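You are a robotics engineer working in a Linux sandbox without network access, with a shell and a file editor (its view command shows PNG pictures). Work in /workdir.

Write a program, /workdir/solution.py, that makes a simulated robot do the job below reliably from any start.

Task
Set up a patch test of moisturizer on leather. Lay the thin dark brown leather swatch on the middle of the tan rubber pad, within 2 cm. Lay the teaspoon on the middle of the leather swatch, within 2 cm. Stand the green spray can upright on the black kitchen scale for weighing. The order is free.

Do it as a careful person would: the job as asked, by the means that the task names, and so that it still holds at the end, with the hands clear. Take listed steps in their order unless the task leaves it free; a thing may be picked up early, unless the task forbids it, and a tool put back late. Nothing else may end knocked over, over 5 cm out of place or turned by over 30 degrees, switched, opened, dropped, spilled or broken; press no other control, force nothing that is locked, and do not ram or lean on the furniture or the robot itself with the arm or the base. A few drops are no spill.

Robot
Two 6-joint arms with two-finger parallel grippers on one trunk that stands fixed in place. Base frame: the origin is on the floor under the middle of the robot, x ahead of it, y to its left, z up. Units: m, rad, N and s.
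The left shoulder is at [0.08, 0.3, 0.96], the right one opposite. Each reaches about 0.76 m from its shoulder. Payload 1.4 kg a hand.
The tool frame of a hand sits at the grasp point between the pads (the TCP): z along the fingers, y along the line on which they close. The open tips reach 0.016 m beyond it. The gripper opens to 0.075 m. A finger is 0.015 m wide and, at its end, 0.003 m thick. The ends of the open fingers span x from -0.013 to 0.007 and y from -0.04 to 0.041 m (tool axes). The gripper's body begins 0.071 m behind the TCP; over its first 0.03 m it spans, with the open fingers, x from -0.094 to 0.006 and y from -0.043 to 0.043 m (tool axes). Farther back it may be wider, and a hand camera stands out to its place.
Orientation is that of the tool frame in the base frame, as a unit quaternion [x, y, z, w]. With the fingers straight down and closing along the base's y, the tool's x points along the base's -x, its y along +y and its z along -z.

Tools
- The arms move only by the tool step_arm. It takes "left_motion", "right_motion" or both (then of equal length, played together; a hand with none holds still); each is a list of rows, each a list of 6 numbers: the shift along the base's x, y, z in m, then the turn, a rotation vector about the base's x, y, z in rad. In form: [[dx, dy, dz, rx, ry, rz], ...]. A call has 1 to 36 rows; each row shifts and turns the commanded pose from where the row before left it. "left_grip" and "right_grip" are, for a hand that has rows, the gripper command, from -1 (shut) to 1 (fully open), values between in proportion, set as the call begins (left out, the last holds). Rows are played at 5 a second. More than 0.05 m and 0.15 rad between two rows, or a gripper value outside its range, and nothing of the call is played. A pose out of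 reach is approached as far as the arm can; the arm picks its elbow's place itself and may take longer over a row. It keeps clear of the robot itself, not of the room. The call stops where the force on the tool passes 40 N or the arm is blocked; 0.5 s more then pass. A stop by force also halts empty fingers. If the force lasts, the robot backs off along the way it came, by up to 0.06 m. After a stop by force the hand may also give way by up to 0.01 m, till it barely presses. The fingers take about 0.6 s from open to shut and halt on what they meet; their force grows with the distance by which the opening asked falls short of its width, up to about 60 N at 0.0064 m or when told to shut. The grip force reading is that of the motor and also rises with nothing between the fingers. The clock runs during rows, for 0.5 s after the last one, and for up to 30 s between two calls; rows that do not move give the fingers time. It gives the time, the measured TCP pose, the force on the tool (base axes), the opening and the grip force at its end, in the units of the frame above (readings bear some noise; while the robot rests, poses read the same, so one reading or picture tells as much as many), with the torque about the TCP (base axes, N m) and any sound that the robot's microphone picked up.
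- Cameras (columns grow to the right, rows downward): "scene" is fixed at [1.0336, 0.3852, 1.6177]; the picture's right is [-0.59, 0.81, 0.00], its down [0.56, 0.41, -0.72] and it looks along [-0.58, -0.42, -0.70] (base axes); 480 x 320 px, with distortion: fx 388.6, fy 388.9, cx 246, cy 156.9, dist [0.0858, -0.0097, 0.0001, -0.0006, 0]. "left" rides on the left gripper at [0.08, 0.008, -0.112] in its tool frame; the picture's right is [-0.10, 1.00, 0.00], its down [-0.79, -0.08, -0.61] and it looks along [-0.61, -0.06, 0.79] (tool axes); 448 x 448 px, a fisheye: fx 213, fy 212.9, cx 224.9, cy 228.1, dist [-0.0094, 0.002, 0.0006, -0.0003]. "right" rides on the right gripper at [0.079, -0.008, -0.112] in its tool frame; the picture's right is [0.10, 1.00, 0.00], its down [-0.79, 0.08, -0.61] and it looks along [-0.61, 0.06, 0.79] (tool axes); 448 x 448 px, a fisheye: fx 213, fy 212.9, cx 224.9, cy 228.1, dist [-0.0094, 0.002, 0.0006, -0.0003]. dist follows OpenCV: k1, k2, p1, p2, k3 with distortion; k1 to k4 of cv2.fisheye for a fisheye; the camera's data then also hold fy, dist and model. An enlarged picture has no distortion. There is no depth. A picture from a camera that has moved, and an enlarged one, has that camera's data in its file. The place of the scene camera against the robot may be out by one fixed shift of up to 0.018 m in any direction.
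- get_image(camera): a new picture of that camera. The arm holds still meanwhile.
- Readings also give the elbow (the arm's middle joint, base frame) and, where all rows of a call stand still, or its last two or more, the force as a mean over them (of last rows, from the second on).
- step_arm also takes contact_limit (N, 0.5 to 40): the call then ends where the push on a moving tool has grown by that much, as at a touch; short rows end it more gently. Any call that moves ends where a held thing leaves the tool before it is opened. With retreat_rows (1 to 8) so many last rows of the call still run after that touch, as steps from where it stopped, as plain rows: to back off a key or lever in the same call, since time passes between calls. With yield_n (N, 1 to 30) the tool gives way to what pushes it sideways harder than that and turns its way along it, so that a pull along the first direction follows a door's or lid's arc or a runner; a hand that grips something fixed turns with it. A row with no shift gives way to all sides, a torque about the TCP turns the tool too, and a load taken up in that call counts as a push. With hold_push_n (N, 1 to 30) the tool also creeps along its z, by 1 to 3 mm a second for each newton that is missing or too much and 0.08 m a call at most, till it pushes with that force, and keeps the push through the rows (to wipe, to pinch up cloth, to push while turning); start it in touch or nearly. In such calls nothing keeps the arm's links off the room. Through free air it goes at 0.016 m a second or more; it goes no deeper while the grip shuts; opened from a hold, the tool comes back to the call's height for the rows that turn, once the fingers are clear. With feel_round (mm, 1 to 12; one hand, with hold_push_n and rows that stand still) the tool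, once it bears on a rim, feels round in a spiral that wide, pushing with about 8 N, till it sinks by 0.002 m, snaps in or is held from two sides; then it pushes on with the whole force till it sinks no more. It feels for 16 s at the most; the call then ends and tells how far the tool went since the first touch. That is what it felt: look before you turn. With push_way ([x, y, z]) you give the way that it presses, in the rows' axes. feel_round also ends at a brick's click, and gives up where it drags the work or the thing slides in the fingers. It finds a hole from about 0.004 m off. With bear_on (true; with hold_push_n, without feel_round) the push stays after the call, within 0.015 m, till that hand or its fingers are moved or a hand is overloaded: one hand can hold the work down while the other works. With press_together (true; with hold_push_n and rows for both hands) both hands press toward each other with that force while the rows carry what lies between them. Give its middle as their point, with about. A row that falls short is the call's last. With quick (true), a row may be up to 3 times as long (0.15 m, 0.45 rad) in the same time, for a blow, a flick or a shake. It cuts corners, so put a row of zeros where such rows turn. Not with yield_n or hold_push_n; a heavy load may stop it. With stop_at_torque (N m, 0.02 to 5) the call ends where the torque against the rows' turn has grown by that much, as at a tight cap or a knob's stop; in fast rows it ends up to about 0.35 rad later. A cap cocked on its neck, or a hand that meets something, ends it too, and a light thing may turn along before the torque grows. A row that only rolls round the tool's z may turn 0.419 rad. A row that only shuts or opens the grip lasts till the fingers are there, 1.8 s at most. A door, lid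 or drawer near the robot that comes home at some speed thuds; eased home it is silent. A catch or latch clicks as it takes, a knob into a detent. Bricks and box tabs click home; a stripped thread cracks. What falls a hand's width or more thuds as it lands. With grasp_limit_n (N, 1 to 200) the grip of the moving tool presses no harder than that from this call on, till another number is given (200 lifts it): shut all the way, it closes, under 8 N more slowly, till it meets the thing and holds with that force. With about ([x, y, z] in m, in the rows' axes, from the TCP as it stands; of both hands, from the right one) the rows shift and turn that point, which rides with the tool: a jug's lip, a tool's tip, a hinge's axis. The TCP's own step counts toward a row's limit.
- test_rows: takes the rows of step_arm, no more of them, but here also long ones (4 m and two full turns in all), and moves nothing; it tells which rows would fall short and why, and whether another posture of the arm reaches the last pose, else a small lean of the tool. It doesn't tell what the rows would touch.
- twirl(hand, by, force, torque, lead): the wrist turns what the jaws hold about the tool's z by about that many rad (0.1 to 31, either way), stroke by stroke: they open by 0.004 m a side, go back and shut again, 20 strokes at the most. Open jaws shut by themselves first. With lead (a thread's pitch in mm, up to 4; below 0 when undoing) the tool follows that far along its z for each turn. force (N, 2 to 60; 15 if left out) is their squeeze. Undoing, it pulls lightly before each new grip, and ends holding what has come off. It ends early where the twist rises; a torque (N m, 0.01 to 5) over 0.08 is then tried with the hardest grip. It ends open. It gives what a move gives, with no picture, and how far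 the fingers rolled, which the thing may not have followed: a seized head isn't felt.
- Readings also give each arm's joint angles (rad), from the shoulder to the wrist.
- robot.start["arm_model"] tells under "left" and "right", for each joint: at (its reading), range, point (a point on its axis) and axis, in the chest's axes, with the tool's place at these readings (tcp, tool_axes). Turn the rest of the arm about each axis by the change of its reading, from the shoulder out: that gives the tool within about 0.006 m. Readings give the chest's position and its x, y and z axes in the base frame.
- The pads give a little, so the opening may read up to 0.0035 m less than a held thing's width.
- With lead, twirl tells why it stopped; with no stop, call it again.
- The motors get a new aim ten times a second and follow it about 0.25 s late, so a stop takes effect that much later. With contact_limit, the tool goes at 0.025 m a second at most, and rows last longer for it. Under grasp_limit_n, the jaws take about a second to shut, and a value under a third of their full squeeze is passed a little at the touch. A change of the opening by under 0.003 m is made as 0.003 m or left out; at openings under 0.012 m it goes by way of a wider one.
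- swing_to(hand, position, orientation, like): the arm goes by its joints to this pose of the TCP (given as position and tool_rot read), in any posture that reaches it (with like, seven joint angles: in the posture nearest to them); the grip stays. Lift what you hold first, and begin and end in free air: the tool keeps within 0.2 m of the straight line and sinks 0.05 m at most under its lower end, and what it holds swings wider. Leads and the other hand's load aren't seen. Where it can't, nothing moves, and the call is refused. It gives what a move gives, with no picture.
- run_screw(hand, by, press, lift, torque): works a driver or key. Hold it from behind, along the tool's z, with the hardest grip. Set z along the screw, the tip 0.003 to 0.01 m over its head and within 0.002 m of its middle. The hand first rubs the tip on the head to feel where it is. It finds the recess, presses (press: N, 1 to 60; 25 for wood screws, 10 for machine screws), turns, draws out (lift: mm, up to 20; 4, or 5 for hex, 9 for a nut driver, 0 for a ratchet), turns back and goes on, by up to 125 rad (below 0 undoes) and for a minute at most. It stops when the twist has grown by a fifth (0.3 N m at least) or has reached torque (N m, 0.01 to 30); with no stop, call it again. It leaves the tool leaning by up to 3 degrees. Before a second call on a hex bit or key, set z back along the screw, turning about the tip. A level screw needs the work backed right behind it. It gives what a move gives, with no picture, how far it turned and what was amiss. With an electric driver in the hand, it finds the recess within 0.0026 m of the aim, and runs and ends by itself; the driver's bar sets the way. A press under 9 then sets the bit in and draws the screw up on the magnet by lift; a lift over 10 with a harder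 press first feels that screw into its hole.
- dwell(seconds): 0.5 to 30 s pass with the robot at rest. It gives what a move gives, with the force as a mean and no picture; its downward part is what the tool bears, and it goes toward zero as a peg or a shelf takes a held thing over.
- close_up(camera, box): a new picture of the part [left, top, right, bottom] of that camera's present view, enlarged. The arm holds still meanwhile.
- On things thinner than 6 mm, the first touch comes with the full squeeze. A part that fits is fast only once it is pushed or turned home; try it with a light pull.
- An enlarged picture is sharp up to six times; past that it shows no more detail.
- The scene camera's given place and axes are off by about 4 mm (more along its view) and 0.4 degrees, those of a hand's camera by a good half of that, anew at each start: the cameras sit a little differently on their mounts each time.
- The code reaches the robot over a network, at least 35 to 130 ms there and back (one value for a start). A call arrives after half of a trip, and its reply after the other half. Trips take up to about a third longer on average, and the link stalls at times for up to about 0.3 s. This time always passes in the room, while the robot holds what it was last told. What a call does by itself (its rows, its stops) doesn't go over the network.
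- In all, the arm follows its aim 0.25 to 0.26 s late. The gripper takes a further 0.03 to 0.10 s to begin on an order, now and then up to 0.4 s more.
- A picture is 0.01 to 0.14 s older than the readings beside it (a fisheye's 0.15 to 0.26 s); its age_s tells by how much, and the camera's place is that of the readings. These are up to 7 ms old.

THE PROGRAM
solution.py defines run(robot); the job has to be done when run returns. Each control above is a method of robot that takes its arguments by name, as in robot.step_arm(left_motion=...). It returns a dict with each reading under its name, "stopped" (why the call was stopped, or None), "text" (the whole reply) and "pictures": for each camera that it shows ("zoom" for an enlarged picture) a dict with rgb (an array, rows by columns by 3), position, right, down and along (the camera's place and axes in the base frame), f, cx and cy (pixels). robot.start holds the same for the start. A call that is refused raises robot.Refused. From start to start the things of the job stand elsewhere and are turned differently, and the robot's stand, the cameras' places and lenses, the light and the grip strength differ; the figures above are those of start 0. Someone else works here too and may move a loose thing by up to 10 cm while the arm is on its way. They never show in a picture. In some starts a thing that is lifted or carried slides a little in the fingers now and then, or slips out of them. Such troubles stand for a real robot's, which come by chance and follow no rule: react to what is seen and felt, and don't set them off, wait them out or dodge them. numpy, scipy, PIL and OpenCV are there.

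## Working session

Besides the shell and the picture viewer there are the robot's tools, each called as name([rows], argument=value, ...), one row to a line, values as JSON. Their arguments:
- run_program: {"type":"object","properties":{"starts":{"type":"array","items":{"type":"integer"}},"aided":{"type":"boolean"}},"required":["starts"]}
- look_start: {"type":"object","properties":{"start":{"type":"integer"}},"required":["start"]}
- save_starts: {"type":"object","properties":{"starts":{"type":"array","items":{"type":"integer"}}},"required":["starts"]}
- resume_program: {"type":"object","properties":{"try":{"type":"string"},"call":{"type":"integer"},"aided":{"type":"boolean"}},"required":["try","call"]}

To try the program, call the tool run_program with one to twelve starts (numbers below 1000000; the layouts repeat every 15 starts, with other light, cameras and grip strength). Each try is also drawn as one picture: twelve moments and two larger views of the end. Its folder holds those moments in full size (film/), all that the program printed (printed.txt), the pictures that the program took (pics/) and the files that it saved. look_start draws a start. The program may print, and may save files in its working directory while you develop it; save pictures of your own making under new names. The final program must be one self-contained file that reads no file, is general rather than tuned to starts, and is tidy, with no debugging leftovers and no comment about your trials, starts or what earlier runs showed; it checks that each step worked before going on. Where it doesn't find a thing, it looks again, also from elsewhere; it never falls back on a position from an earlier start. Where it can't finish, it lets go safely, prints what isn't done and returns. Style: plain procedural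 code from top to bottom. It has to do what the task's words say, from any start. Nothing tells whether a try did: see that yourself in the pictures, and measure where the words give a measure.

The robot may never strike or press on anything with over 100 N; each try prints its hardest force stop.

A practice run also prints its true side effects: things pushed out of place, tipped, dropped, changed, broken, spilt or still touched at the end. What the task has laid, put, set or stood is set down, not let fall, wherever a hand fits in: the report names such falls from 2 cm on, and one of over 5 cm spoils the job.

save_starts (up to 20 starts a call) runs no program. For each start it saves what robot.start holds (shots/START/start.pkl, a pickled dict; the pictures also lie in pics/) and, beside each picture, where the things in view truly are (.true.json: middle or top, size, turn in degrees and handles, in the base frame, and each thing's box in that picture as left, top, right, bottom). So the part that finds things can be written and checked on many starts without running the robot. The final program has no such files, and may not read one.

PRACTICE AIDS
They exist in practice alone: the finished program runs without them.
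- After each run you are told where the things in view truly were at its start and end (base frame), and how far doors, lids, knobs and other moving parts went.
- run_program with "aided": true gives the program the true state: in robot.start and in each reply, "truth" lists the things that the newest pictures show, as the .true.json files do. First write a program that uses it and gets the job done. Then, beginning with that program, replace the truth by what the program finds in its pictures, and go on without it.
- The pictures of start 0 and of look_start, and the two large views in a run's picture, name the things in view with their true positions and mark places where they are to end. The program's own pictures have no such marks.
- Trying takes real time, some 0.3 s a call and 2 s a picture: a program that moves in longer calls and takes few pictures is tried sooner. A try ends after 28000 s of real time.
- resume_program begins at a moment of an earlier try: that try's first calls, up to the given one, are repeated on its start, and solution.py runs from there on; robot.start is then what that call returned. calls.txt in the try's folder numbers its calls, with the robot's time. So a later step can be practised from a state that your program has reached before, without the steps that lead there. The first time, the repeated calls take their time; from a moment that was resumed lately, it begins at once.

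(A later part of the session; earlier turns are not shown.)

```bash
cd /workdir && cat parts/60_steps.py; cat dev/build.sh dev/tail.py dev/job.sh dev/fits.py dev/ed.py; ls runs | tail -30
```

```text
# ---------------------------------------------------------------- the steps

def grip(robot, hand, kind, force=200):
    """Shut the fingers, and check by their opening that they hold the thing."""
    play(robot, hand, [], opening=0, still=7, grasp_limit_n=force)
    if not WIDTH[kind][0] < gap(hand) < WIDTH[kind][1]:
        raise Setback(f"the {hand} hand has missed the {kind}")
    load[hand] = (kind, join(inverse(tool(hand)), world[kind]))


def lower(robot, hand, pose, beyond=0.02):
    """Go down to a pose in small steps, or up to so far beyond it, until the tool or its load is felt to rest."""
    start, heights = tool(hand)[0] - pose[0], []
    for _ in range(45):
        now = tool(hand)
        height = now[0][2] - pose[0][2]
        heights.append(height)
        stalled = sum(before - height < 0.003 for before in heights[:-1])
        if stalled >= (3 if height < 0.008 else 8):
            return
        if height < -beyond:
            break
        step = 0.008 if height > 0.025 else 0.004
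        aim = pose[0] + start * np.clip((height - step - 0.008) / max(start[2] - 0.008, 0.001), 0, 1)
        play(robot, hand, [moved(now, at_height(aim - now[0], 0) * (0.7 if height > 0.004 else 0) - step * UP)])
    raise Setback(f"the {hand} hand feels nothing to rest on")


def withdraw(robot, hand):
    """Take an empty hand away from what it worked on."""
    for back in (0.065, 0.045, 0.025):
        pose = backed(tool(hand), back, 0.02)
        if room(hand, [pose], obstacles(hand, SHAPE), gap(hand)) > 0.005:
            return move(robot, hand, pose, step=0.012, within=0.02)


def let_go(robot, hand, opening):
    kind, in_hand = load.pop(hand)
    world[kind] = join(tool(hand), in_hand)
    fallen.discard(kind)
    play(robot, hand, [], opening=opening, still=3)
    withdraw(robot, hand)


def take_swatch(robot, hand, hold):
    """Take the swatch by its faces, where it overhangs the pot."""
    pose = join(world["swatch"], hold)
    travel(robot, hand, backed(pose, 0.06, 0.05), opening=0)
    confirm(robot, "swatch")
    locate_hand(robot, hand, "swatch")
    move(robot, hand, backed(pose, 0.05), opening=0.06)
    confirm(robot, "swatch")
    move(robot, hand, pose, step=0.01, within=0.002)
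    confirm(robot, "swatch")
    grip(robot, hand, "swatch")


def lay_swatch(robot, hand):
    """Set the swatch's far edge on the pad, ease the near edge down, and draw the fingers out."""
    yaw = plan_swatch_laying(hand, load[hand][1])[1]
    travel(robot, hand, moved(swatch_laying(load[hand][1], yaw)[0], 0.045 * UP))
    confirm(robot, "pad")
    locate_hand(robot, hand, "pad")
    for height in (0.015, 0):
        see_load(robot, hand, "scene", (0.01, 0.01, 0.001, 0.02, 0.02, 0.1))
        leaning, low, out = swatch_laying(load[hand][1], yaw)
        move(robot, hand, moved(leaning, height * UP), step=0.008)
        confirm(robot, "pad")
    world["swatch"] = swatch_laid(load.pop(hand)[1], yaw)
    move(robot, hand, low, step=0.005, within=0.006, opening=0.024)
    move(robot, hand, out, step=0.008, within=0.012)
    move(robot, hand, moved(out, 0.06 * UP), within=0.02)


def slide_swatch(robot, goal):
    """Slide the lying swatch toward a goal with the fingertips."""
    hand, pose, stroke = plan_swatch_slide(goal)
    travel(robot, hand, backed(pose, 0.03, 0.03), opening=0)
    locate_hand(robot, hand, "swatch")
    move(robot, hand, moved(pose, 0.022 * UP), step=0.008, within=0.005)
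    landing = pose[0] + TIP * pose[1][:, 2]
    if landing[2] < TABLE + 0.001 and outside("pad", world["swatch"][0]) < -0.005:
        move(robot, hand, moved(pose, 0.007 * UP), step=0.008, within=0.003)
    else:
        lower(robot, hand, pose)
    if abs(tool(hand)[0][2] - pose[0][2] - 0.003) < 0.009:
        if outside("swatch", landing) < 0:
            play(robot, hand, straight(tool(hand), moved(tool(hand), -0.025 * UP), 0.01))
        start, asked = tool(hand)[0], np.zeros(3)
        for _ in range(10):
            rest = at_height(pose[0] + stroke - tool(hand)[0], 0)
            if rest @ stroke < 0.003 * np.linalg.norm(stroke) or apart(asked, tool(hand)[0] - start) > 0.07:
                break
            rest *= min(0.8, 0.03 / np.linalg.norm(rest))
            play(robot, hand, straight(tool(hand), moved(tool(hand), rest), 0.006))
            asked += rest
        # The arm is sprung by as much as it trails; that is taken back before the fingers lift.
        play(robot, hand, straight(tool(hand), moved(tool(hand), at_height(tool(hand)[0] - start - asked, 0)), 0.015))
    move(robot, hand, moved(tool(hand), 0.035 * UP), within=0.015)


def take_can(robot, hand, hold):
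    """Take the can round its body, below its button and collar."""
    pose = join(world["can"], hold)
    travel(robot, hand, moved(can_nearing(hand, pose, 0.1), (0 if lying(world["can"]) else 0.02) * UP), opening=OPEN)
    locate_hand(robot, hand, "can")
    move(robot, hand, can_nearing(hand, pose, 0.055))
    locate_hand(robot, hand, "can", 0.4)
    move(robot, hand, can_nearing(hand, pose, 0.045))
    move(robot, hand, pose, step=0.01)
    locate_hand(robot, hand, "can", 0.2)
    if apart(tool(hand)[0], pose[0]) > 0.004:
        move(robot, hand, pose, step=0.01)
    grip(robot, hand, "can")


def rest_can(robot, hand):
    """Stand a can that has slid down in the fingers on the nearest clear place."""
    axes = load[hand][1][1]
    load[hand] = ("can", (-np.interp(gap(hand), (0.03, 0.04, 0.051), (0.21, 0.177, 0.125)) * axes[:, 2], axes))
    see_load(robot, hand, hand, (0.008, 0.008, 0.012, 0.15, 0.15, 0))
    see_load(robot, hand, "scene", (0.006, 0.006, 0.003, 0.06, 0.06, 0))
    pose = join(plan_can_rest(hand, load[hand][1]), inverse(load[hand][1]))
    if apart(pose[0], tool(hand)[0]) > 0.02:
        move(robot, hand, moved(tool(hand), 0.025 * UP), step=0.008, within=0.01)
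        height = max(pose[0][2] + 0.02, tool(hand)[0][2])
        move(robot, hand, (at_height(pose[0], height), pose[1]), step=0.008, within=0.01)
    play(robot, hand, straight(tool(hand), (at_height(pose[0], tool(hand)[0][2]), pose[1]), 0.008))
    lower(robot, hand, pose, 0.05)
    let_go(robot, hand, OPEN)


def relay_can(robot, hand):
    """Lay a toppled can where it can be gripped in a way that lets it be stood."""
    pose = join(plan_can_relay(hand, load[hand][1])[1], inverse(load[hand][1]))
    travel(robot, hand, moved(pose, 0.04 * UP), within=0.012)
    lower(robot, hand, pose, 0.04)
    let_go(robot, hand, OPEN)


def stand_can(robot, hand):
    """Stand the can on the pan, as near to its middle as the arm reaches safely."""
    stood = plan_can_standing(hand, load[hand][1], tool(hand))[1]
    travel(robot, hand, over_scale(hand, join(stood, inverse(load[hand][1]))), within=0.02)
    confirm(robot, "scale")
    see_load(robot, hand, hand, (0.004, 0.004, 0.01, 0.06, 0.06, 0))
    see_load(robot, hand, "scene", (0.006, 0.006, 0.002, 0.02, 0.02, 0))
    pose = join(stood, inverse(load[hand][1]))
    if room(hand, [pose], obstacles(hand, ("can", "scale")), OPEN) < 0:
        raise Setback("the can has shifted in the fingers")
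    play(robot, hand, straight(tool(hand), (tool(hand)[0], pose[1]), 0.008))
    lower(robot, hand, pose)
    confirm(robot, "scale")
    let_go(robot, hand, OPEN)


def take_spoon(robot, hand, hold):
    """Pinch the arch of the spoon's handle, with the fingertips down on the ground."""
    travel(robot, hand, backed(join(world["spoon"], hold), 0.03, 0.03), opening=0.045)
    locate_hand(robot, hand, "spoon")
    # The handle rolls if one finger meets it early, and the fingertips stick once they touch down.
    for attempt in range(3):
        move(robot, hand, moved(join(world["spoon"], hold), 0.022 * UP), step=0.008, within=0.005, opening=0.028)
        seen_from = tool(hand)
        locate_hand(robot, hand, "spoon", 0.4)
        aside = (-between_fingers(hand, seen_from) * np.array([0, 1, 0]), np.eye(3))
        lower(robot, hand, join(join(world["spoon"], hold), aside))
        play(robot, hand, [moved(tool(hand), 0.008 * UP)])
        locate_hand(robot, hand, "spoon", 0.2)
        if abs(join(inverse(join(world["spoon"], hold)), tool(hand))[0][1] - aside[0][1]) < 0.0017 + 0.0005 * attempt:
            break
    grip(robot, hand, "spoon", 25)


def lay_spoon(robot, hand):
    """Lower the spoon onto the middle of the swatch until it rests."""
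    see_load(robot, hand, hand, (0.004, 0.004, 0.002, 0.06, 0.06, 0.06))
    axes = plan_spoon_laying(hand, load[hand][1], tool(hand)[1], np.arange(-8, 9, 4) * DEG)[1]
    travel(robot, hand, moved(spoon_laying(load[hand][1], axes), 0.035 * UP))
    locate_hand(robot, hand, "swatch")
    see_load(robot, hand, hand, (0.004, 0.004, 0.002, 0.06, 0.06, 0.06))
    lower(robot, hand, spoon_laying(load[hand][1], axes))
    let_go(robot, hand, 0.024)


def carry(robot, hand, put):
    """Lift the held thing and put it in its place. Where that fails again and again, put it back."""
    taken = tool(hand)
    for attempt in range(7):
        try:
            if hangs_by_neck(hand):
                return rest_can(robot, hand)
            move(robot, hand, moved(tool(hand), (0.02 if attempt else 0.04) * UP), within=0.03 if attempt else 0.008)
            if attempt > 1:
                travel(robot, hand, moved(taken, 0.04 * UP), within=0.02)
            if attempt > 4:
                lower(robot, hand, taken)
                return let_go(robot, hand, min(gap(hand) + 0.04, OPEN))
            if attempt:
                survey(robot)
            return put(robot, hand)
        except (Setback, robot.Refused, ValueError, LookupError) as trouble:
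            if hand not in load:
                raise
            print(trouble)


def bring(robot, plan, take, put):
    """Take a thing and put it in its place. The hand ends empty, whatever happens."""
    hand, hold = plan
    try:
        take(robot, hand, hold)
        carry(robot, hand, put)
    except (Setback, robot.Refused) as trouble:
        print(trouble)
        play(robot, hand, [], opening=min(gap(hand) + 0.024, OPEN), still=3)
        withdraw(robot, hand)
        bias[hand] = (np.zeros(3), np.eye(3))
    if hand in load:
        try:
            lower(robot, hand, moved(tool(hand), (TABLE - join(tool(hand), load[hand][1])[0][2]) * UP), 0.06)
        finally:
            let_go(robot, hand, min(gap(hand) + 0.04, OPEN))


def do_step(robot, kind):
    if kind == "spoon":
        bring(robot, plan_spoon_grip(), take_spoon, lay_spoon)
    elif kind == "can":
        try:
            plan, put = plan_can_grip(), stand_can
        except Setback:
            if not lying(world["can"]):
                raise
            plan, put = plan_can_fetch(), relay_can
        bring(robot, plan, take_can, put)
    elif raised(world["swatch"]):
        bring(robot, plan_swatch_grip(), take_swatch, lay_swatch)
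    else:
        slide_swatch(robot, world["pad"][0])


# ---------------------------------------------------------------- the job

PLACE = {"swatch": "pad", "can": "scale", "spoon": "swatch"}


def in_place(kind):
    """Whether a thing was last seen where it belongs. What has fallen there is set down anew, if it can be gripped."""
    if kind in fallen and kind != "swatch":
        return False
    if kind == "can":
        return not lying(world["can"]) and on_pan(world["can"][0], 0.058)
    return apart(world[kind][0], world[PLACE[kind]][0]) < 0.014 and world[kind][0][2] < TABLE + 0.03


def begin(robot):
    for record in (reading, world, table, load, fallen, latest, missed):
        record.clear()
    reading.update(robot.start)
    latest["scene"] = robot.start["pictures"]["scene"]
    bias.update({hand: (np.zeros(3), np.eye(3)) for hand in BASE})


def clear_arms(robot):
    for hand in BASE:
        if tool(hand)[0][2] < 0.97:
            move(robot, hand, (at_height(tool(hand)[0], 1.0), tool(hand)[1]), step=0.03, within=0.02)
        park(robot, hand)


def run(robot):
    """Round by round: clear the arms away, look at everything, and do the first step that is not seen to be done."""
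    begin(robot)
    undone, tries, misses = list(PLACE), dict.fromkeys(PLACE, 0), dict.fromkeys(SHAPE, 0)
    for _ in range(28):
        try:
            clear_arms(robot)
            unseen = [kind for kind in survey(robot) if misses[kind] > 1 or not search(robot, kind)]
            for kind in unseen:
                misses[kind] += 1
            seen = [kind for kind in PLACE if kind not in unseen and PLACE[kind] not in unseen]
            undone = [kind for kind in PLACE if kind not in seen or not in_place(kind)]
            ready = [kind for kind in undone if kind in seen and tries[kind] < 10 and PLACE[kind] not in undone]
            if not ready and all(misses[kind] > 1 for kind in unseen):
                break
            if ready:
                tries[ready[0]] += 1
                do_step(robot, ready[0])
        except (Setback, robot.Refused, ValueError, LookupError) as trouble:
            print(trouble)
    if undone:
        print("Not done:", ", ".join(f"the {kind} on the {PLACE[kind]}" for kind in undone))
#!/bin/bash
# build.sh [final | 'dict(...)']
cd /workdir; cat parts/*.py > solution.py
if [ "$1" != final ]; then echo "_CFG=${1:-dict()}" >> solution.py; cat dev/tail.py >> solution.py; fi
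python3 -m py_compile solution.py; rm -rf __pycache__

# ---- development logging ----
import sys as _sys, pickle as _pickle, traceback as _tb
_LOG=open('log.txt','w'); _FITS=[]; _T={}
_NAME={'pad':'silicone swatch pad','swatch':'dry leather swatch','can':'aloe moisturizer spray','scale':'kitchen scale pan','spoon':'teaspoon','pot':'cotton bud pot'}
def _log(*a): _LOG.write(' '.join(str(x) for x in a)+'\n'); _LOG.flush()
def _mm(v): return '['+' '.join(f'{x*1e3:.0f}' for x in v)+']'
def _who():
    n=[f.name for f in _tb.extract_stack()[:-2] if not f.name.startswith(('_','<')) and f.name not in('run','play','fit','dropping','do_step','bring','carry')]
    return '>'.join(n[-3:])
_fit0=fit_together
def fit_together(view,things,pivot,spread):
    c,s=_fit0(view,things,pivot,spread); cam={'fisheye':'hand','radial':'scene',None:'zoom'}[view.get('model')]
    if cam!='scene':
        p=c[0]+c[1]@pivot
        _log(f'  fit#{len(_FITS)} {cam} {_who()}',*[f'{k}={q:.2f}' for k,q in s.items()],f'at {_mm(p)} d={_mm(p-pivot)} rot={np.round(turn_between(np.eye(3),c[1])/DEG,1)}')
        _FITS.append(dict(view={k:v for k,v in view.items() if k!='tone'},things=dict(things),pivot=pivot,spread=spread,change=c,shares=s,who=_who()))
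    return c,s
_bf0=between_fingers
def between_fingers(h,p):
    r=_bf0(h,p); _log('  between',round(r*1e3,1)); return r
class _R:
    def __init__(s,r):
        s._r=r; s.start=dict(r.start); s.Refused=r.Refused; s.n=0
        if 'scene' not in s.start.get('pictures',{}): s.start['pictures']=r.get_image(camera='scene')['pictures']
        s.rng=np.random.default_rng(int(s.start['pictures']['scene']['rgb'].sum())+_CFG.get('seed',0)); s.drop=list(_CFG.get('drop',()))
    def dropping(s,f,k):
        h=[h for h in BASE if h+'_motion' in k][0]
        if h in load and load[h][0]=='can' and 'topple' in s.drop and _who().endswith('travel'):
            s.drop.remove('topple'); a=heading(tool(h)[1][:,2])+s.rng.uniform(-1.2,1.2); w=np.cross(UP,level(a))*0.12; _log('TOPPLE',a)
            f(**{h+'_motion':[[*map(float,level(a)*0.012-0.004*UP),*map(float,w)]]*3}); f(**{h+'_motion':[[0]*6]*4,h+'_grip':1})
            f(**{h+'_motion':[[*map(float,-level(a)*0.01+0.025*UP),0,0,0]]*4})
            r=f(**{h+'_motion':[[0]*6]*4,h+'_grip':-1}); r['stopped']='test drop'; return r
        if h in load and load[h][0] in s.drop and _who().endswith('travel') and len(k[h+'_motion'])>6:
            kind=load[h][0]; s.drop.remove(kind); rows=k[h+'_motion']; n=1+int(s.rng.uniform(*_CFG.get('when',(0,1)))*(len(rows)-4))
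            f(**{h+'_motion':rows[:n]}); _log('DROP',kind,n,len(rows))
            f(**{h+'_motion':rows[n:n+2],h+'_grip':2*(gap(h)+{'can':0.004,'swatch':0.07,'spoon':0.008}[kind])/OPEN-1})
            r=f(**{h+'_motion':[[0]*6]*4,h+'_grip':-1}); r['stopped']='test drop'; return r
        return f(**k)
    def __getattr__(s,n):
        f=getattr(s._r,n)
        def _g(**k):
            r=s.dropping(f,k) if n=='step_arm' else f(**k); s.n+=1
            if n=='step_arm':
                for h in BASE:
                    if h+'_motion' in k:
                        m=np.array(k[h+'_motion']); ex=[l for l in r['text'].split('\n') if not l.startswith(('left_','right_','chest','clock')) and 'allow a turn' not in l]
                        _log(f"c{s.n} t{r['clock']} {_who()} {h[0]} n{len(m)} d={_mm(m.sum(0)[:3])} p={_mm(np.array(r[h+'_position'])+bias[h][0])} z={r[h+'_position'][2]:.4f} F={r.get(h+'_mean force',r[h+'_wrist_force'])} gap={r[h+'_finger_gap']}/{r[h+'_finger_force']}",r['stopped'] or '',*ex)
            for t in r.get('truth') or []:
                for kk,nn in _NAME.items():
                    if t['name']==nn:
                        v=(t.get('centre',t.get('top')),t.get('yaw'),t.get('tilt'),t.get('foot_top_z'))
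                        if _T.get(kk)!=v: _T[kk]=v; _log('    TRUE',kk,*v)
            return r
        return _g
_run0=run
_job0=do_step
class _End(BaseException): pass
def do_step(robot,kind):
    _log('JOB',kind,{k:_mm(v[0]) for k,v in world.items()})
    if kind in _CFG.get('stop',()): raise _End()
    _job0(robot,kind)
def print(*a): _log('PRINT',*a); _sys.stdout.write(' '.join(map(str,a))[:150]+'\n')
def run(robot):
    for k in _CFG.get('skip',()): PLACE.pop(k)
    try: _run0(_R(robot))
    except _End: pass
    except Exception:
        _log(_tb.format_exc()); _sys.stdout.write(_tb.format_exc()[-300:])
    finally:
        _log('bias',{h:(_mm(b[0])) for h,b in bias.items()})
        _pickle.dump(_FITS,open('fits.pkl','wb'))
#!/bin/bash
# job.sh RUN n-th job, max lines, kinds whose truth is shown
awk -v k=$2 '/^JOB/{n++} n==k' /workdir/runs/$1/log.txt | grep -v "survey>\|park>\|confirm>" | awk -v t="${4:-can}" '!/TRUE/ || $2 ~ t' | sed 's/ z=[0-9.]*//; s/ t[0-9.]* / /; s/take_[a-z]*>//; s/stand_can>//; s/lay_[a-z]*>//; s/; the commanded.*//' | cut -c1-${5:-135} | head -${3:-60}
import sys,glob,pickle
for f in ('parts/10_head.py','parts/20_vision.py'): exec(open('/workdir/'+f).read())
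ims=[]; H=400
for a in sys.argv[1:]:
    run,ids=a.split(':'); F=pickle.load(open(f'/workdir/runs/{run}/fits.pkl','rb'))
    for i in ([n for n,f in enumerate(F) if f['view'].get('model') and f['spread'][0]>.01] if ids=='hand' else map(int,ids.split(','))):
        f=F[i]; v=f['view']; im=v['rgb'][...,::-1].copy()
        for k,g in f['things'].items():
            for p,c in ((g,(0,0,255)),(join(f['change'],g),(0,255,0))):
                for u in project(v,outline(v,k,p,70)[0]): cv2.circle(im,(int(round(u[0])),int(round(u[1]))),0,c,-1)
        im=im[:H]; im=cv2.copyMakeBorder(im,0,H-im.shape[0],0,480-im.shape[1],0)
        cv2.putText(im,f"{run[-7:]} #{i} "+' '.join(f'{k[:4]} {q:.2f}' for k,q in f['shares'].items()),(4,14),0,.45,(0,255,255),1); ims.append(im)
c=min(3,len(ims))
while len(ims)%c: ims.append(ims[0]*0)
cv2.imwrite('/workdir/dev/m.png',np.vstack([np.hstack(ims[i:i+c]) for i in range(0,len(ims),c)]))
def sub(f,a,b,n=1):
    s=open(f).read(); assert s.count(a)>=1,(f,a); open(f,'w').write(s.replace(a,b) if n==0 else s.replace(a,b,n))
def cut(f,a,b,new):
    s=open(f).read(); i=s.index(a); j=s.index(b,i) if b else len(s); open(f,'w').write(s[:i]+new+s[j:])
H,V,A,P,F,S=['/workdir/parts/'+n for n in ('10_head.py','20_vision.py','30_arm.py','40_plan.py','50_find.py','60_steps.py')]
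030_start413
030_start414
030_start415
030_start416
030_start417
030_start418
034_start40
034_start418
034_start47
034_start49
034_start513
034_start525
034_start529
034_start545
034_start550
034_start559
035_start26
035_start41
035_start521
035_start531
035_start532
035_start536
036_start26
036_start41
036_start47
036_start504
036_start513
036_start525
036_start531
036_start532
```

```bash
cd /workdir && ls runs/036_start532 runs/036_start532/film | head -40; grep -n "spoon=" runs/036_start532/log.txt | cut -c1-170 | head -70; python3 dev/fits.py 036_start532:111,115
```

```text
runs/036_start532:
calls.txt
film
film.png
fits.pkl
log.txt
pics
printed.txt
solution.py

runs/036_start532/film:
00_0s.png
01_40s.png
02_70s.png
03_103s.png
04_127s.png
05_183s.png
06_221s.png
07_297s.png
08_358s.png
09_464s.png
10_522s.png
11_586s.png
17:  fit#6 zoom find>measure>fit_either_way spoon=1.00 at [544 160 913] d=[-1 -2 -1] rot=[0.7 0.4 5.2]
18:  fit#7 zoom find>measure>fit_either_way spoon=0.65 at [551 157 908] d=[7 -3 -5] rot=[ 24.2 -12.6   1.5]
68:  fit#28 zoom find>measure>fit_either_way spoon=0.99 at [544 161 914] d=[-0 -0 -0] rot=[ 0.5  0.2 -0.2]
69:  fit#29 zoom find>measure>fit_either_way spoon=0.65 at [551 158 909] d=[7 -3 -5] rot=[ 25.5 -13.3   2.4]
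108:  fit#43 zoom find>measure>fit_either_way spoon=0.99 at [544 161 914] d=[-0 -0 -0] rot=[ 0.5  0.2 -0.2]
109:  fit#44 zoom find>measure>fit_either_way spoon=0.65 at [551 159 910] d=[7 -2 -3] rot=[21.7 -8.6 -2.5]
186:  fit#60 zoom find>measure>fit_either_way spoon=0.98 at [544 161 914] d=[-0 0 0] rot=[ 0.5  0.1 -0.1]
187:  fit#61 zoom find>measure>fit_either_way spoon=0.62 at [551 160 911] d=[7 -1 -3] rot=[ 23.9 -13.2   1.6]
190:  fit#62 hand take_spoon>locate_hand pad=0.71 scale=0.43 swatch=0.68 can=0.78 spoon=0.94 at [372 184 1005] d=[1 16 2] rot=[ 1.   1.  -4.5]
191:  fit#63 hand take_spoon>locate_hand spoon=0.95 at [544 165 912] d=[2 0 -1] rot=[-0.   0.   0.2]
193:  fit#64 hand take_spoon>locate_hand pad=0.72 scale=0.35 swatch=0.85 can=0.65 spoon=0.94 at [394 167 973] d=[-1 2 0] rot=[ 0.2 -0.1 -0.1]
194:  fit#65 hand take_spoon>locate_hand spoon=0.94 at [544 163 914] d=[1 0 -0] rot=[-0.  -0.   0.2]
207:  fit#66 hand take_spoon>locate_hand pad=0.54 scale=0.50 swatch=0.58 can=0.68 spoon=0.82 at [394 166 947] d=[-2 1 0] rot=[ 0.4  0.2 -0.1]
208:  fit#67 hand take_spoon>locate_hand spoon=0.84 at [543 162 913] d=[1 -0 -0] rot=[-0.  -0.1 -0. ]
222:  fit#73 zoom find>measure>fit_either_way spoon=0.97 at [536 164 913] d=[-4 1 -1] rot=[-8.8  0.3  0.7]
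223:  fit#74 zoom find>measure>fit_either_way spoon=0.47 at [537 166 911] d=[1 2 -1] rot=[ 8.  -9.7 -4.3]
227:  fit#75 hand take_spoon>locate_hand pad=0.79 scale=0.49 swatch=0.78 can=0.68 spoon=0.92 at [390 175 1021] d=[18 -3 7] rot=[ 0.9  0.7 -4.9]
228:  fit#76 hand take_spoon>locate_hand spoon=0.93 at [553 150 918] d=[1 -0 -0] rot=[-0.   0.  -0.1]
230:  fit#77 hand take_spoon>locate_hand pad=0.75 scale=0.53 swatch=0.80 can=0.65 spoon=0.94 at [392 175 982] d=[1 1 -1] rot=[-0.2 -0.2 -0.2]
231:  fit#78 hand take_spoon>locate_hand spoon=0.93 at [539 166 912] d=[1 0 -1] rot=[-0.   0.   0.5]
243:  fit#79 hand take_spoon>locate_hand pad=0.72 scale=0.54 swatch=0.79 can=0.70 spoon=0.76 at [390 176 961] d=[-1 1 0] rot=[ 0.2  0.2 -0.4]
244:  fit#80 hand take_spoon>locate_hand spoon=0.79 at [535 166 914] d=[-1 0 -0] rot=[-0.   0.   0.3]
245:  fit#81 hand take_spoon>locate_hand spoon=0.86 at [532 166 913] d=[-3 -0 -1] rot=[-3.9 -1.4  0.5]
249:  fit#82 hand take_spoon>locate_hand pad=0.78 scale=0.58 swatch=0.86 can=0.60 spoon=0.91 at [390 176 980] d=[-1 -0 -0] rot=[-0.3 -0.5 -0.2]
250:  fit#83 hand take_spoon>locate_hand spoon=0.93 at [538 165 915] d=[1 0 -0] rot=[-0.   0.   0.5]
261:  fit#84 hand take_spoon>locate_hand pad=0.76 scale=0.40 swatch=0.88 can=0.63 spoon=0.81 at [389 179 964] d=[-1 2 1] rot=[ 0.2  0.2 -0.4]
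262:  fit#85 hand take_spoon>locate_hand spoon=0.84 at [536 166 914] d=[0 0 -0] rot=[-0.   0.   0.3]
276:  fit#91 zoom find>measure>fit_either_way spoon=0.89 at [532 164 916] d=[-3 -1 2] rot=[15.   0.6  0.8]
277:  fit#92 zoom find>measure>fit_either_way spoon=0.36 at [534 161 917] d=[2 -3 2] rot=[-2.9 -8.3 -3.2]
280:  fit#93 hand take_spoon>locate_hand pad=0.78 scale=0.42 swatch=0.82 can=0.69 spoon=0.86 at [382 142 1024] d=[20 -4 7] rot=[ 0.5  2.4 -4.5]
281:  fit#94 hand take_spoon>locate_hand spoon=0.88 at [548 147 913] d=[1 0 -1] rot=[0.  0.  0.5]
283:  fit#95 hand take_spoon>locate_hand pad=0.69 scale=0.48 swatch=0.73 can=0.65 spoon=0.86 at [387 151 985] d=[0 4 -0] rot=[-0.3  0.1 -0.7]
284:  fit#96 hand take_spoon>locate_hand spoon=0.85 at [533 165 913] d=[1 0 -1] rot=[ 0.  -0.   0.3]
294:  fit#97 hand take_spoon>locate_hand pad=0.68 scale=0.53 swatch=0.78 can=0.67 spoon=0.81 at [383 148 968] d=[-2 0 1] rot=[ 0.1  0.2 -0.3]
295:  fit#98 hand take_spoon>locate_hand spoon=0.82 at [531 163 914] d=[2 0 -0] rot=[-0.  -0.   0.5]
302:  fit#99 hand lay_spoon>see_load spoon=0.52 at [517 160 969] d=[0 1 -2] rot=[ 0.4 -1.5  0.1]
314:  fit#105 zoom find>measure>fit_either_way spoon=0.27 at [524 15 909] d=[4 10 -12] rot=[-6.  -5.  -1.9]
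315:  fit#106 zoom find>measure>fit_either_way spoon=0.61 at [526 17 906] d=[2 1 -3] rot=[ 11.9 -10.1  -1.4]
316:  fit#107 zoom find>measure>fit_either_way spoon=0.80 at [571 24 915] d=[-14 8 1] rot=[  4.9 -12.3  -0.7]
317:  fit#108 zoom find>measure>fit_either_way spoon=0.39 at [565 25 915] d=[-6 1 -0] rot=[15.3 -5.2 -0.1]
318:  fit#109 zoom find>measure>fit_either_way spoon=0.75 at [575 22 913] d=[5 -2 -1] rot=[0.4 0.4 1.7]
319:  fit#110 zoom find>measure>fit_either_way spoon=0.32 at [569 22 915] d=[-6 0 2] rot=[ 6.1 -2.6  0.1]
320:  fit#111 zoom find>measure>fit_either_way spoon=0.76 at [485 61 911] d=[-10 -0 -3] rot=[-7.5  7.6  7.7]
321:  fit#112 zoom find>measure>fit_either_way spoon=0.67 at [490 59 909] d=[5 -2 -3] rot=[ 6.3 -6.6 -1. ]
322:  fit#113 zoom find>measure>fit_either_way spoon=0.71 at [486 62 912] d=[-4 -2 -2] rot=[-8.8  5.1  4.9]
323:  fit#114 zoom find>measure>fit_either_way spoon=0.75 at [495 57 909] d=[9 -5 -3] rot=[  7.2 -10.5  -1. ]
324:  fit#115 zoom find>measure>fit_either_way spoon=0.81 at [577 22 914] d=[-3 6 -0] rot=[ 5.7 -5.5 -2.1]
325:  fit#116 zoom find>measure>fit_either_way spoon=0.32 at [572 22 917] d=[-5 1 3] rot=[ 0.2 -9.1 -1.8]
328:  fit#117 hand take_spoon>locate_hand pad=0.96 scale=0.49 swatch=0.98 can=0.05 spoon=0.26 at [447 72 1004] d=[25 -12 1] rot=[ 0.5  0.3 -4.1]
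329:  fit#118 hand take_spoon>locate_hand spoon=0.24 at [596 -5 914] d=[-1 -5 1] rot=[ 0.  0. -0.]
330:  fit#119 hand take_spoon>locate_hand spoon=0.34 at [593 -12 914] d=[-3 -6 -1] rot=[8.5 2.3 8.4]
340:  fit#125 zoom find>measure>fit_either_way spoon=0.76 at [577 24 916] d=[-1 2 -4] rot=[11.2 -0.1  2.4]
341:  fit#126 zoom find>measure>fit_either_way spoon=0.29 at [577 22 919] d=[0 -3 4] rot=[-0.5 -6.3 -0.9]
342:  fit#127 zoom find>measure>fit_either_way spoon=0.77 at [580 22 915] d=[-8 7 1] rot=[ 8.1 -8.3 -3.7]
343:  fit#128 zoom find>measure>fit_either_way spoon=0.25 at [580 15 922] d=[0 -8 7] rot=[-6.6 -3.2 -1.4]
344:  fit#129 zoom find>measure>fit_either_way spoon=0.37 at [638 -58 928] d=[2 -8 7] rot=[ 6.4  0.3 -0.9]
345:  fit#130 zoom find>measure>fit_either_way spoon=0.13 at [626 -62 940] d=[-12 -4 12] rot=[ 5.2  4.6 -0.7]
346:  fit#131 zoom find>measure>fit_either_way spoon=0.73 at [485 64 914] d=[-2 -0 -0] rot=[-7.9  8.6  1.4]
347:  fit#132 zoom find>measure>fit_either_way spoon=0.68 at [493 59 910] d=[8 -5 -4] rot=[ 8.3 -5.6  0.3]
348:  fit#133 zoom find>measure>fit_either_way spoon=0.81 at [575 20 912] d=[-5 4 -2] rot=[ 6.  -6.3 -1.9]
349:  fit#134 zoom find>measure>fit_either_way spoon=0.29 at [572 20 915] d=[-3 -0 3] rot=[ 1.4 -9.3 -2.4]
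350:  fit#135 zoom find>measure>fit_either_way spoon=0.58 at [839 -286 925] d=[4 -2 0] rot=[-5.9 -4.1 -1.1]
351:  fit#136 zoom find>measure>fit_either_way spoon=0.35 at [840 -284 922] d=[1 2 -2] rot=[13.1  5.   1.1]
352:  fit#137 zoom find>measure>fit_either_way spoon=0.28 at [479 -55 927] d=[6 -4 -1] rot=[-11.2   2.8  -1.9]
353:  fit#138 zoom find>measure>fit_either_way spoon=0.31 at [481 -58 927] d=[2 -3 0] rot=[ 3.5  2.2 -4.8]
354:  fit#139 zoom find>measure>fit_either_way spoon=0.32 at [469 -50 925] d=[-13 9 -2] rot=[  2.8 -15.8  -1.7]
355:  fit#140 zoom find>measure>fit_either_way spoon=0.24 at [476 -57 923] d=[7 -6 -2] rot=[-5.5 -5.3 -3.9]
356:  fit#141 zoom find>measure>fit_either_way spoon=0.37 at [637 -61 925] d=[3 -6 4] rot=[ 6.2 -0.8 -1.4]
357:  fit#142 zoom find>measure>fit_either_way spoon=0.15 at [620 -58 929] d=[-17 3 5] rot=[  6.3 -13.9   0.3]
358:  fit#143 zoom find>measure>fit_either_way spoon=0.79 at [576 23 915] d=[-9 7 1] rot=[ 5.8 -8.1 -3.8]
```

View /workdir/dev/m.png

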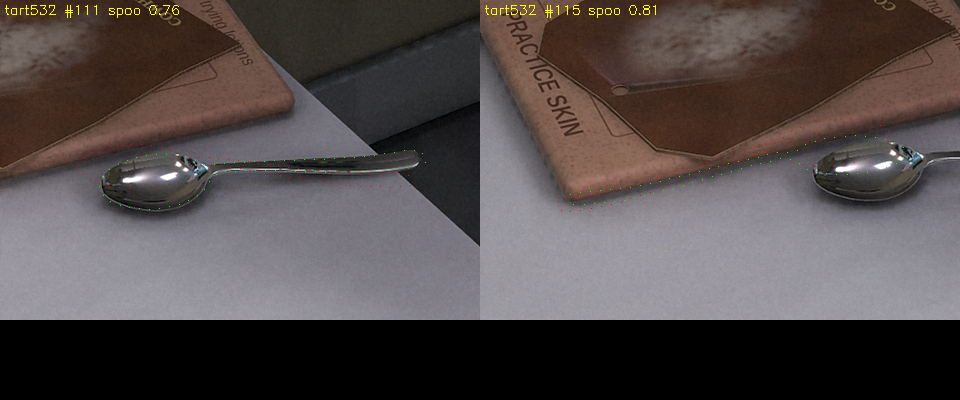

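```bash
cd /workdir && sed -n 188,312p runs/036_start532/log.txt | grep -v "survey>\|park>\|zoom\|TRUE [^s]\|TRUE sw\|TRUE sc" | sed 's/ z=[0-9.]*//; s/ t[0-9.]* / /; s/take_[a-z]*>//' | cut -c1-165
```

```text
JOB spoon {'pad': '[532 -57 914]', 'scale': '[811 -187 914]', 'swatch': '[533 -51 926]', 'pot': '[594 -253 914]', 'can': '[776 -167 932]', 'spoon': '[544 161 914]'}
c120 travel l n11 d=[223 -207 -101] p=[505 162 979] F=[-3.1, 2.0, -0.9] gap=0.045/0.1 
  fit#62 hand locate_hand pad=0.71 scale=0.43 swatch=0.68 can=0.78 spoon=0.94 at [372 184 1005] d=[1 16 2] rot=[ 1.   1.  -4.5]
  fit#63 hand locate_hand spoon=0.95 at [544 165 912] d=[2 0 -1] rot=[-0.   0.   0.2]
c122 move l n7 d=[25 5 -31] p=[528 160 950] F=[-4.1, 0.6, 0.0] gap=0.028/0.1 
  fit#64 hand locate_hand pad=0.72 scale=0.35 swatch=0.85 can=0.65 spoon=0.94 at [394 167 973] d=[-1 2 0] rot=[ 0.2 -0.1 -0.1]
  fit#65 hand locate_hand spoon=0.94 at [544 163 914] d=[1 0 -0] rot=[-0.  -0.   0.2]
  between -0.9
c124 lower l n2 d=[0 1 -4] p=[531 158 952] F=[-1.6, 0.5, 0.3] gap=0.028/0.0 
c125 lower l n2 d=[-2 1 -4] p=[531 158 947] F=[0.6, -1.0, 1.5] gap=0.028/0.1 
c126 lower l n2 d=[-1 1 -4] p=[529 159 942] F=[0.9, -0.5, 1.9] gap=0.028/0.0 
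c127 lower l n2 d=[-0 1 -4] p=[529 160 938] F=[0.0, -0.8, 2.8] gap=0.028/0.0 
c128 lower l n2 d=[0 1 -4] p=[529 161 935] F=[-0.9, -0.4, 1.6] gap=0.028/0.0 
c129 lower l n2 d=[0 0 -4] p=[529 161 932] F=[0.6, -1.0, 1.6] gap=0.028/0.0 
c130 lower l n2 d=[-0 0 -4] p=[529 161 928] F=[-0.3, -0.5, 1.6] gap=0.028/0.0 
c131 lower l n2 d=[0 0 -4] p=[530 161 928] F=[0.7, -0.9, 6.3] gap=0.028/0.1 
c132 lower l n2 d=[0 0 -4] p=[530 161 928] F=[0.7, -1.3, 6.4] gap=0.028/0.0 
c133 lower l n2 d=[0 0 -4] p=[531 160 927] F=[-0.4, -1.2, 6.9] gap=0.028/0.0 
c134 take_spoon l n2 d=[0 0 8] p=[531 160 928] F=[-2.6, 0.5, 3.5] gap=0.028/0.1 
  fit#66 hand locate_hand pad=0.54 scale=0.50 swatch=0.58 can=0.68 spoon=0.82 at [394 166 947] d=[-2 1 0] rot=[ 0.4  0.2 -0.1]
  fit#67 hand locate_hand spoon=0.84 at [543 162 913] d=[1 -0 -0] rot=[-0.  -0.1 -0. ]
c136 grip l n7 d=[0 0 0] p=[533 159 928] F=[-1.53, -0.51, 1.89] gap=0.0054/26.6 
    TRUE spoon [0.561, 0.148, 0.921] 1.0 15 [0.91, 0.932]
c137 move l n4 d=[0 0 40] p=[529 162 947] F=[0.2, -0.1, -0.4] gap=0.0/46.3 stopped in row 4 (left hand): the held thing left the tool; the commanded pose is now the 
    TRUE spoon [0.554, 0.156, 0.921] 1.0 13 [0.911, 0.932]
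PRINT the spoon has slipped out of the left hand
c138  l n3 d=[0 0 0] p=[529 162 947] F=[-1.92, 0.68, -0.72] gap=0.024/0.0 
c139 withdraw>move l n8 d=[-46 -0 66] p=[484 162 1006] F=[0.6, 0.1, -1.8] gap=0.024/0.0 
JOB spoon {'pad': '[532 -57 914]', 'scale': '[811 -187 914]', 'swatch': '[533 -51 926]', 'pot': '[594 -253 914]', 'can': '[776 -167 932]', 'spoon': '[537 165 914]'}
c147 travel l n10 d=[199 -180 -108] p=[496 170 981] F=[-4.5, 1.6, -0.5] gap=0.045/0.0 
c148 travel>move l n2 d=[7 0 0] p=[504 170 980] F=[-4.0, 0.6, -1.8] gap=0.045/0.1 
  fit#75 hand locate_hand pad=0.79 scale=0.49 swatch=0.78 can=0.68 spoon=0.92 at [390 175 1021] d=[18 -3 7] rot=[ 0.9  0.7 -4.9]
  fit#76 hand locate_hand spoon=0.93 at [553 150 918] d=[1 -0 -0] rot=[-0.   0.  -0.1]
c150 move l n7 d=[37 -15 -25] p=[524 167 951] F=[-4.6, 1.0, -0.3] gap=0.029/0.2 
  fit#77 hand locate_hand pad=0.75 scale=0.53 swatch=0.80 can=0.65 spoon=0.94 at [392 175 982] d=[1 1 -1] rot=[-0.2 -0.2 -0.2]
  fit#78 hand locate_hand spoon=0.93 at [539 166 912] d=[1 0 -1] rot=[-0.   0.   0.5]
  between -0.9
c152 lower l n2 d=[0 0 -4] p=[524 166 953] F=[-2.1, 0.9, 1.2] gap=0.029/0.0 
c153 lower l n2 d=[-1 1 -8] p=[523 167 946] F=[0.1, -0.5, 1.4] gap=0.029/0.0 
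c154 lower l n2 d=[-1 1 -4] p=[524 167 943] F=[0.0, -0.9, 2.5] gap=0.029/0.1 
c155 lower l n2 d=[-1 1 -4] p=[523 167 938] F=[-0.7, 0.1, 1.7] gap=0.029/0.1 
c156 lower l n2 d=[0 1 -4] p=[522 168 934] F=[-1.0, -0.8, 2.4] gap=0.029/0.0 
c157 lower l n2 d=[0 0 -4] p=[523 167 931] F=[0.0, -0.8, 1.9] gap=0.029/0.1 
c158 lower l n2 d=[0 0 -4] p=[523 167 930] F=[-0.9, 0.3, 4.4] gap=0.029/0.0 
c159 lower l n2 d=[0 0 -4] p=[523 167 930] F=[0.5, -0.3, 6.5] gap=0.029/0.4 
c160 lower l n2 d=[0 0 -4] p=[523 167 930] F=[-0.4, -1.1, 8.6] gap=0.029/0.1 
c161 take_spoon l n2 d=[0 0 8] p=[523 167 930] F=[-2.1, 0.7, 4.9] gap=0.029/0.0 
  fit#79 hand locate_hand pad=0.72 scale=0.54 swatch=0.79 can=0.70 spoon=0.76 at [390 176 961] d=[-1 1 0] rot=[ 0.2  0.2 -0.4]
  fit#80 hand locate_hand spoon=0.79 at [535 166 914] d=[-1 0 -0] rot=[-0.   0.   0.3]
  fit#81 hand locate_hand spoon=0.86 at [532 166 913] d=[-3 -0 -1] rot=[-3.9 -1.4  0.5]
c163 move l n4 d=[-2 1 19] p=[522 167 942] F=[-5.1, 0.3, -1.6] gap=0.029/0.1 
c164 move l n3 d=[1 -0 8] p=[522 168 945] F=[-2.5, -0.1, -1.5] gap=0.029/0.1 
c165 move l n2 d=[1 -1 5] p=[522 167 945] F=[-1.2, 0.2, -2.4] gap=0.029/0.0 
  fit#82 hand locate_hand pad=0.78 scale=0.58 swatch=0.86 can=0.60 spoon=0.91 at [390 176 980] d=[-1 -0 -0] rot=[-0.3 -0.5 -0.2]
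  fit#83 hand locate_hand spoon=0.93 at [538 165 915] d=[1 0 -0] rot=[-0.   0.   0.5]
  between -1.1
c167 lower l n2 d=[1 0 -4] p=[522 167 945] F=[-2.2, 0.6, -0.8] gap=0.029/0.0 
c168 lower l n2 d=[-0 1 -4] p=[524 167 943] F=[4.0, -0.9, 0.4] gap=0.029/0.2 
c169 lower l n2 d=[-1 1 -4] p=[522 168 938] F=[3.8, -1.3, 1.2] gap=0.029/0.1 
c170 lower l n2 d=[0 0 -4] p=[523 167 936] F=[2.5, -1.4, 1.7] gap=0.029/0.0 
c171 lower l n2 d=[0 1 -4] p=[522 168 933] F=[2.2, -1.0, 0.5] gap=0.029/0.0 
c172 lower l n2 d=[0 -0 -4] p=[523 168 931] F=[2.6, -1.0, 3.0] gap=0.029/0.3 
c173 lower l n2 d=[0 0 -4] p=[523 168 930] F=[5.0, -1.6, 5.2] gap=0.029/0.0 
c174 lower l n2 d=[0 0 -4] p=[523 168 930] F=[3.1, -0.6, 5.6] gap=0.029/0.2 
c175 take_spoon l n2 d=[0 0 8] p=[523 168 931] F=[-0.9, 0.4, 1.3] gap=0.029/0.1 
  fit#84 hand locate_hand pad=0.76 scale=0.40 swatch=0.88 can=0.63 spoon=0.81 at [389 179 964] d=[-1 2 1] rot=[ 0.2  0.2 -0.4]
  fit#85 hand locate_hand spoon=0.84 at [536 166 914] d=[0 0 -0] rot=[-0.   0.   0.3]
c177 grip l n7 d=[0 0 0] p=[524 168 931] F=[-1.13, 0.2, -0.03] gap=0.0054/25.6 
    TRUE spoon [0.553, 0.155, 0.921] 1.0 8 [0.912, 0.931]
c178 move l n4 d=[0 0 40] p=[523 168 959] F=[-0.2, 0.3, -0.7] gap=0.0/46.1 stopped in row 4 (left hand): the held thing left the tool; the commanded pose is now the 
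    TRUE spoon [0.549, 0.15, 0.921] 3.0 18 [0.91, 0.933]
PRINT the spoon has slipped out of the left hand
c179  l n3 d=[0 0 0] p=[523 168 959] F=[-0.87, -0.03, -0.77] gap=0.024/0.1 
c180 withdraw>move l n8 d=[-41 6 70] p=[482 175 1021] F=[-0.2, 0.4, -2.0] gap=0.024/0.0 
JOB spoon {'pad': '[532 -57 914]', 'scale': '[811 -187 914]', 'swatch': '[533 -52 926]', 'pot': '[594 -253 914]', 'can': '[776 -167 932]', 'spoon': '[531 163 914]'}
c188 travel l n11 d=[195 -198 -109] p=[493 152 980] F=[-7.4, 5.5, -3.1] gap=0.045/0.1 
  fit#93 hand locate_hand pad=0.78 scale=0.42 swatch=0.82 can=0.69 spoon=0.86 at [382 142 1024] d=[20 -4 7] rot=[ 0.5  2.4 -4.5]
  fit#94 hand locate_hand spoon=0.88 at [548 147 913] d=[1 0 -1] rot=[0.  0.  0.5]
c190 move l n8 d=[44 -7 -29] p=[518 157 951] F=[-5.1, 1.2, -0.7] gap=0.029/0.1 
  fit#95 hand locate_hand pad=0.69 scale=0.48 swatch=0.73 can=0.65 spoon=0.86 at [387 151 985] d=[0 4 -0] rot=[-0.3  0.1 -0.7]
  fit#96 hand locate_hand spoon=0.85 at [533 165 913] d=[1 0 -1] rot=[ 0.  -0.   0.3]
  between -1.1
c192 lower l n2 d=[0 1 -4] p=[518 154 951] F=[1.3, -0.5, 1.5] gap=0.029/0.0 
c193 lower l n2 d=[-1 2 -4] p=[517 156 945] F=[1.2, -1.7, 1.7] gap=0.029/0.0 
c194 lower l n2 d=[0 1 -4] p=[517 157 940] F=[-1.7, -0.1, 0.7] gap=0.029/0.1 
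c195 lower l n2 d=[0 1 -4] p=[517 159 936] F=[0.7, -2.2, 1.2] gap=0.029/0.1 
c196 lower l n2 d=[0 0 -4] p=[517 159 934] F=[0.9, -1.7, 2.2] gap=0.029/0.1 
c197 lower l n2 d=[-0 0 -4] p=[517 159 934] F=[1.4, -2.4, 3.4] gap=0.029/0.1 
c198 lower l n2 d=[-0 0 -4] p=[517 159 934] F=[3.2, -3.2, 6.7] gap=0.029/0.1 
c199 take_spoon l n2 d=[0 0 8] p=[517 159 934] F=[-1.6, -1.4, 2.3] gap=0.029/0.1 
  fit#97 hand locate_hand pad=0.68 scale=0.53 swatch=0.78 can=0.67 spoon=0.81 at [383 148 968] d=[-2 0 1] rot=[ 0.1  0.2 -0.3]
  fit#98 hand locate_hand spoon=0.82 at [531 163 914] d=[2 0 -0] rot=[-0.  -0.   0.5]
c201 grip l n7 d=[0 0 0] p=[517 159 934] F=[0.49, -0.93, 1.4] gap=0.0053/25.9 
    TRUE spoon [0.549, 0.151, 0.921] 2.0 16 [0.91, 0.932]
c202 move l n4 d=[0 0 40] p=[515 161 962] F=[-2.5, 1.2, -1.6] gap=0.0053/25.4 
    TRUE spoon [0.546, 0.152, 0.948] 2.0 17 [0.935, 0.961]
c203 move l n2 d=[2 -1 12] p=[517 159 971] F=[-0.7, 0.8, -1.9] gap=0.0053/26.2 
    TRUE spoon [0.549, 0.151, 0.958] 2.0 16 [0.946, 0.969]
  fit#99 hand lay_spoon>see_load spoon=0.52 at [517 160 969] d=[0 1 -2] rot=[ 0.4 -1.5  0.1]
c205 lay_spoon>travel l n17 d=[5 -201 14] p=[504 9 1011] F=[1.2, -0.6, 0.7] gap=0.0/45.8 stopped in row 10 (left hand): the held thing left the tool; the commanded p
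    TRUE spoon [0.504, 0.053, 0.921] -20.0 13 [0.911, 0.932]
PRINT the spoon has slipped out of the left hand
c206  l n3 d=[0 0 0] p=[504 9 1011] F=[0.22, -0.01, 0.19] gap=0.024/0.0 
c207 withdraw>move l n8 d=[-45 9 66] p=[461 17 1067] F=[0.9, 1.2, -2.0] gap=0.024/0.1 
```

```bash
cd /workdir && python3 dev/fits.py 036_start532:67,85,99
```

```text
(no output)
```

View /workdir/dev/m.png

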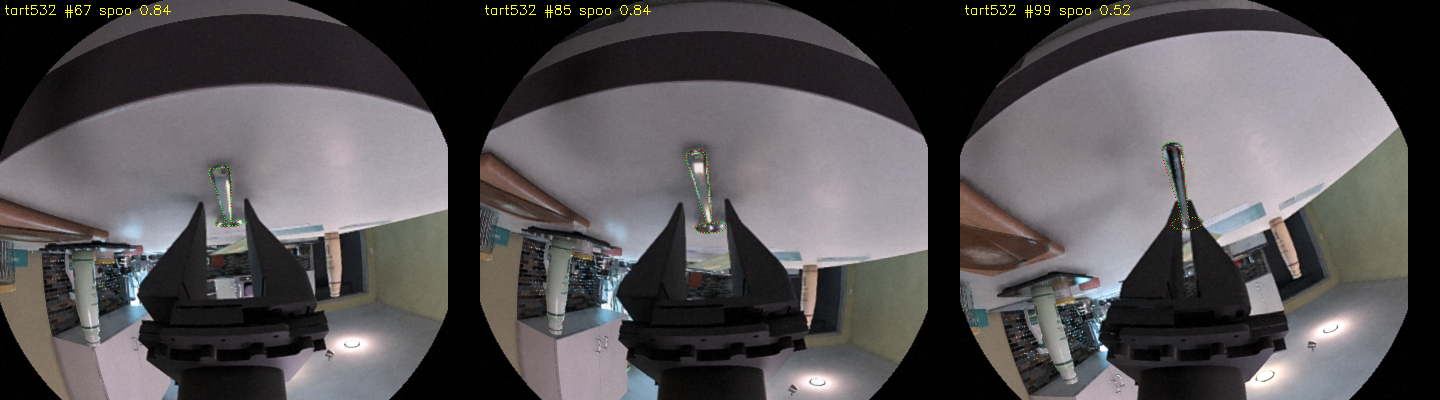

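```bash
cd /workdir && cat dev/pinch.py | head -50; for d in runs/0[23]*; do n=$(grep -c "spoon has slipped" $d/printed.txt 2>/dev/null); m=$(grep -c "missed the spoon" $d/printed.txt 2>/dev/null); t=$(grep -c "^DROP" $d/log.txt 2>/dev/null); s=${d##*start}; if [ "${n:-0}" != 0 -o "${m:-0}" != 0 ]; then echo -n "${d#runs/}(L$((s%15))):$n/$m/d${t:-0}  "; fi; done; echo; ls -d runs/0[23]* | wc -l
```

```text
import sys,glob,re
for d in sorted(sum([glob.glob(f'/workdir/runs/{r}_*') for r in sys.argv[1:]],[])):
    L=open(d+'/log.txt').read().split('\n')
    for i,l in enumerate(L):
        if 'take_spoon>grip' in l:
            prev=[];j=i-1
            while j>0 and 'take_spoon>lower' not in L[j]:
                if L[j].startswith('c'): prev.append(L[j])
                j-=1
            g=lambda s,k:[int(x) for x in re.search(k+r'=\[([-\d ]+)\]',s).group(1).split()]
            if not prev: continue
            cor=[g(s,'d')[1] for s in prev[::-1]]
            t=[x for x in L[i+1:i+8] if 'TRUE spoon' in x]
            slip=any('slipped' in x for x in L[i+1:i+14])
            print(d[-11:],'cor',cor[1:],'Fy',re.search(r'F=\[(.*?)\]',prev[0]).group(1),'jump',[a-b for a,b in zip(g(l,'p'),g(prev[0],'p'))],re.search(r'gap=\S+',l).group(0),'tilt',t[0].split(']')[1].split()[1] if t else '?','SLIP' if slip else '')
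021_start71(L11):1/0/d0  021_start73(L13):2/0/d0  021_start75(L0):1/0/d0  022_start11(L11):1/0/d1  022_start62(L2):1/0/d1  022_start71(L11):1/0/d1  022_start75(L0):1/0/d1  022_start76(L1):1/0/d1  022_start77(L2):1/0/d1  022_start78(L3):1/0/d1  022_start79(L4):1/0/d1  023_start75(L0):1/0/d1  023_start77(L2):1/0/d1  023_start80(L5):1/0/d1  023_start81(L6):1/0/d1  023_start82(L7):1/0/d1  023_start83(L8):1/0/d1  023_start84(L9):1/0/d1  023_start85(L10):1/0/d1  024_start81(L6):1/0/d1  024_start86(L11):1/0/d1  024_start87(L12):1/0/d1  024_start88(L13):1/0/d1  024_start89(L14):1/0/d1  024_start90(L0):1/0/d1  028_start203(L8):1/0/d0  028_start205(L10):3/0/d0  028_start211(L1):1/0/d0  029_start305(L5):2/0/d0  029_start350(L5):2/0/d0  034_start529(L4):1/0/d0  036_start532(L7):3/0/d0  
121
```

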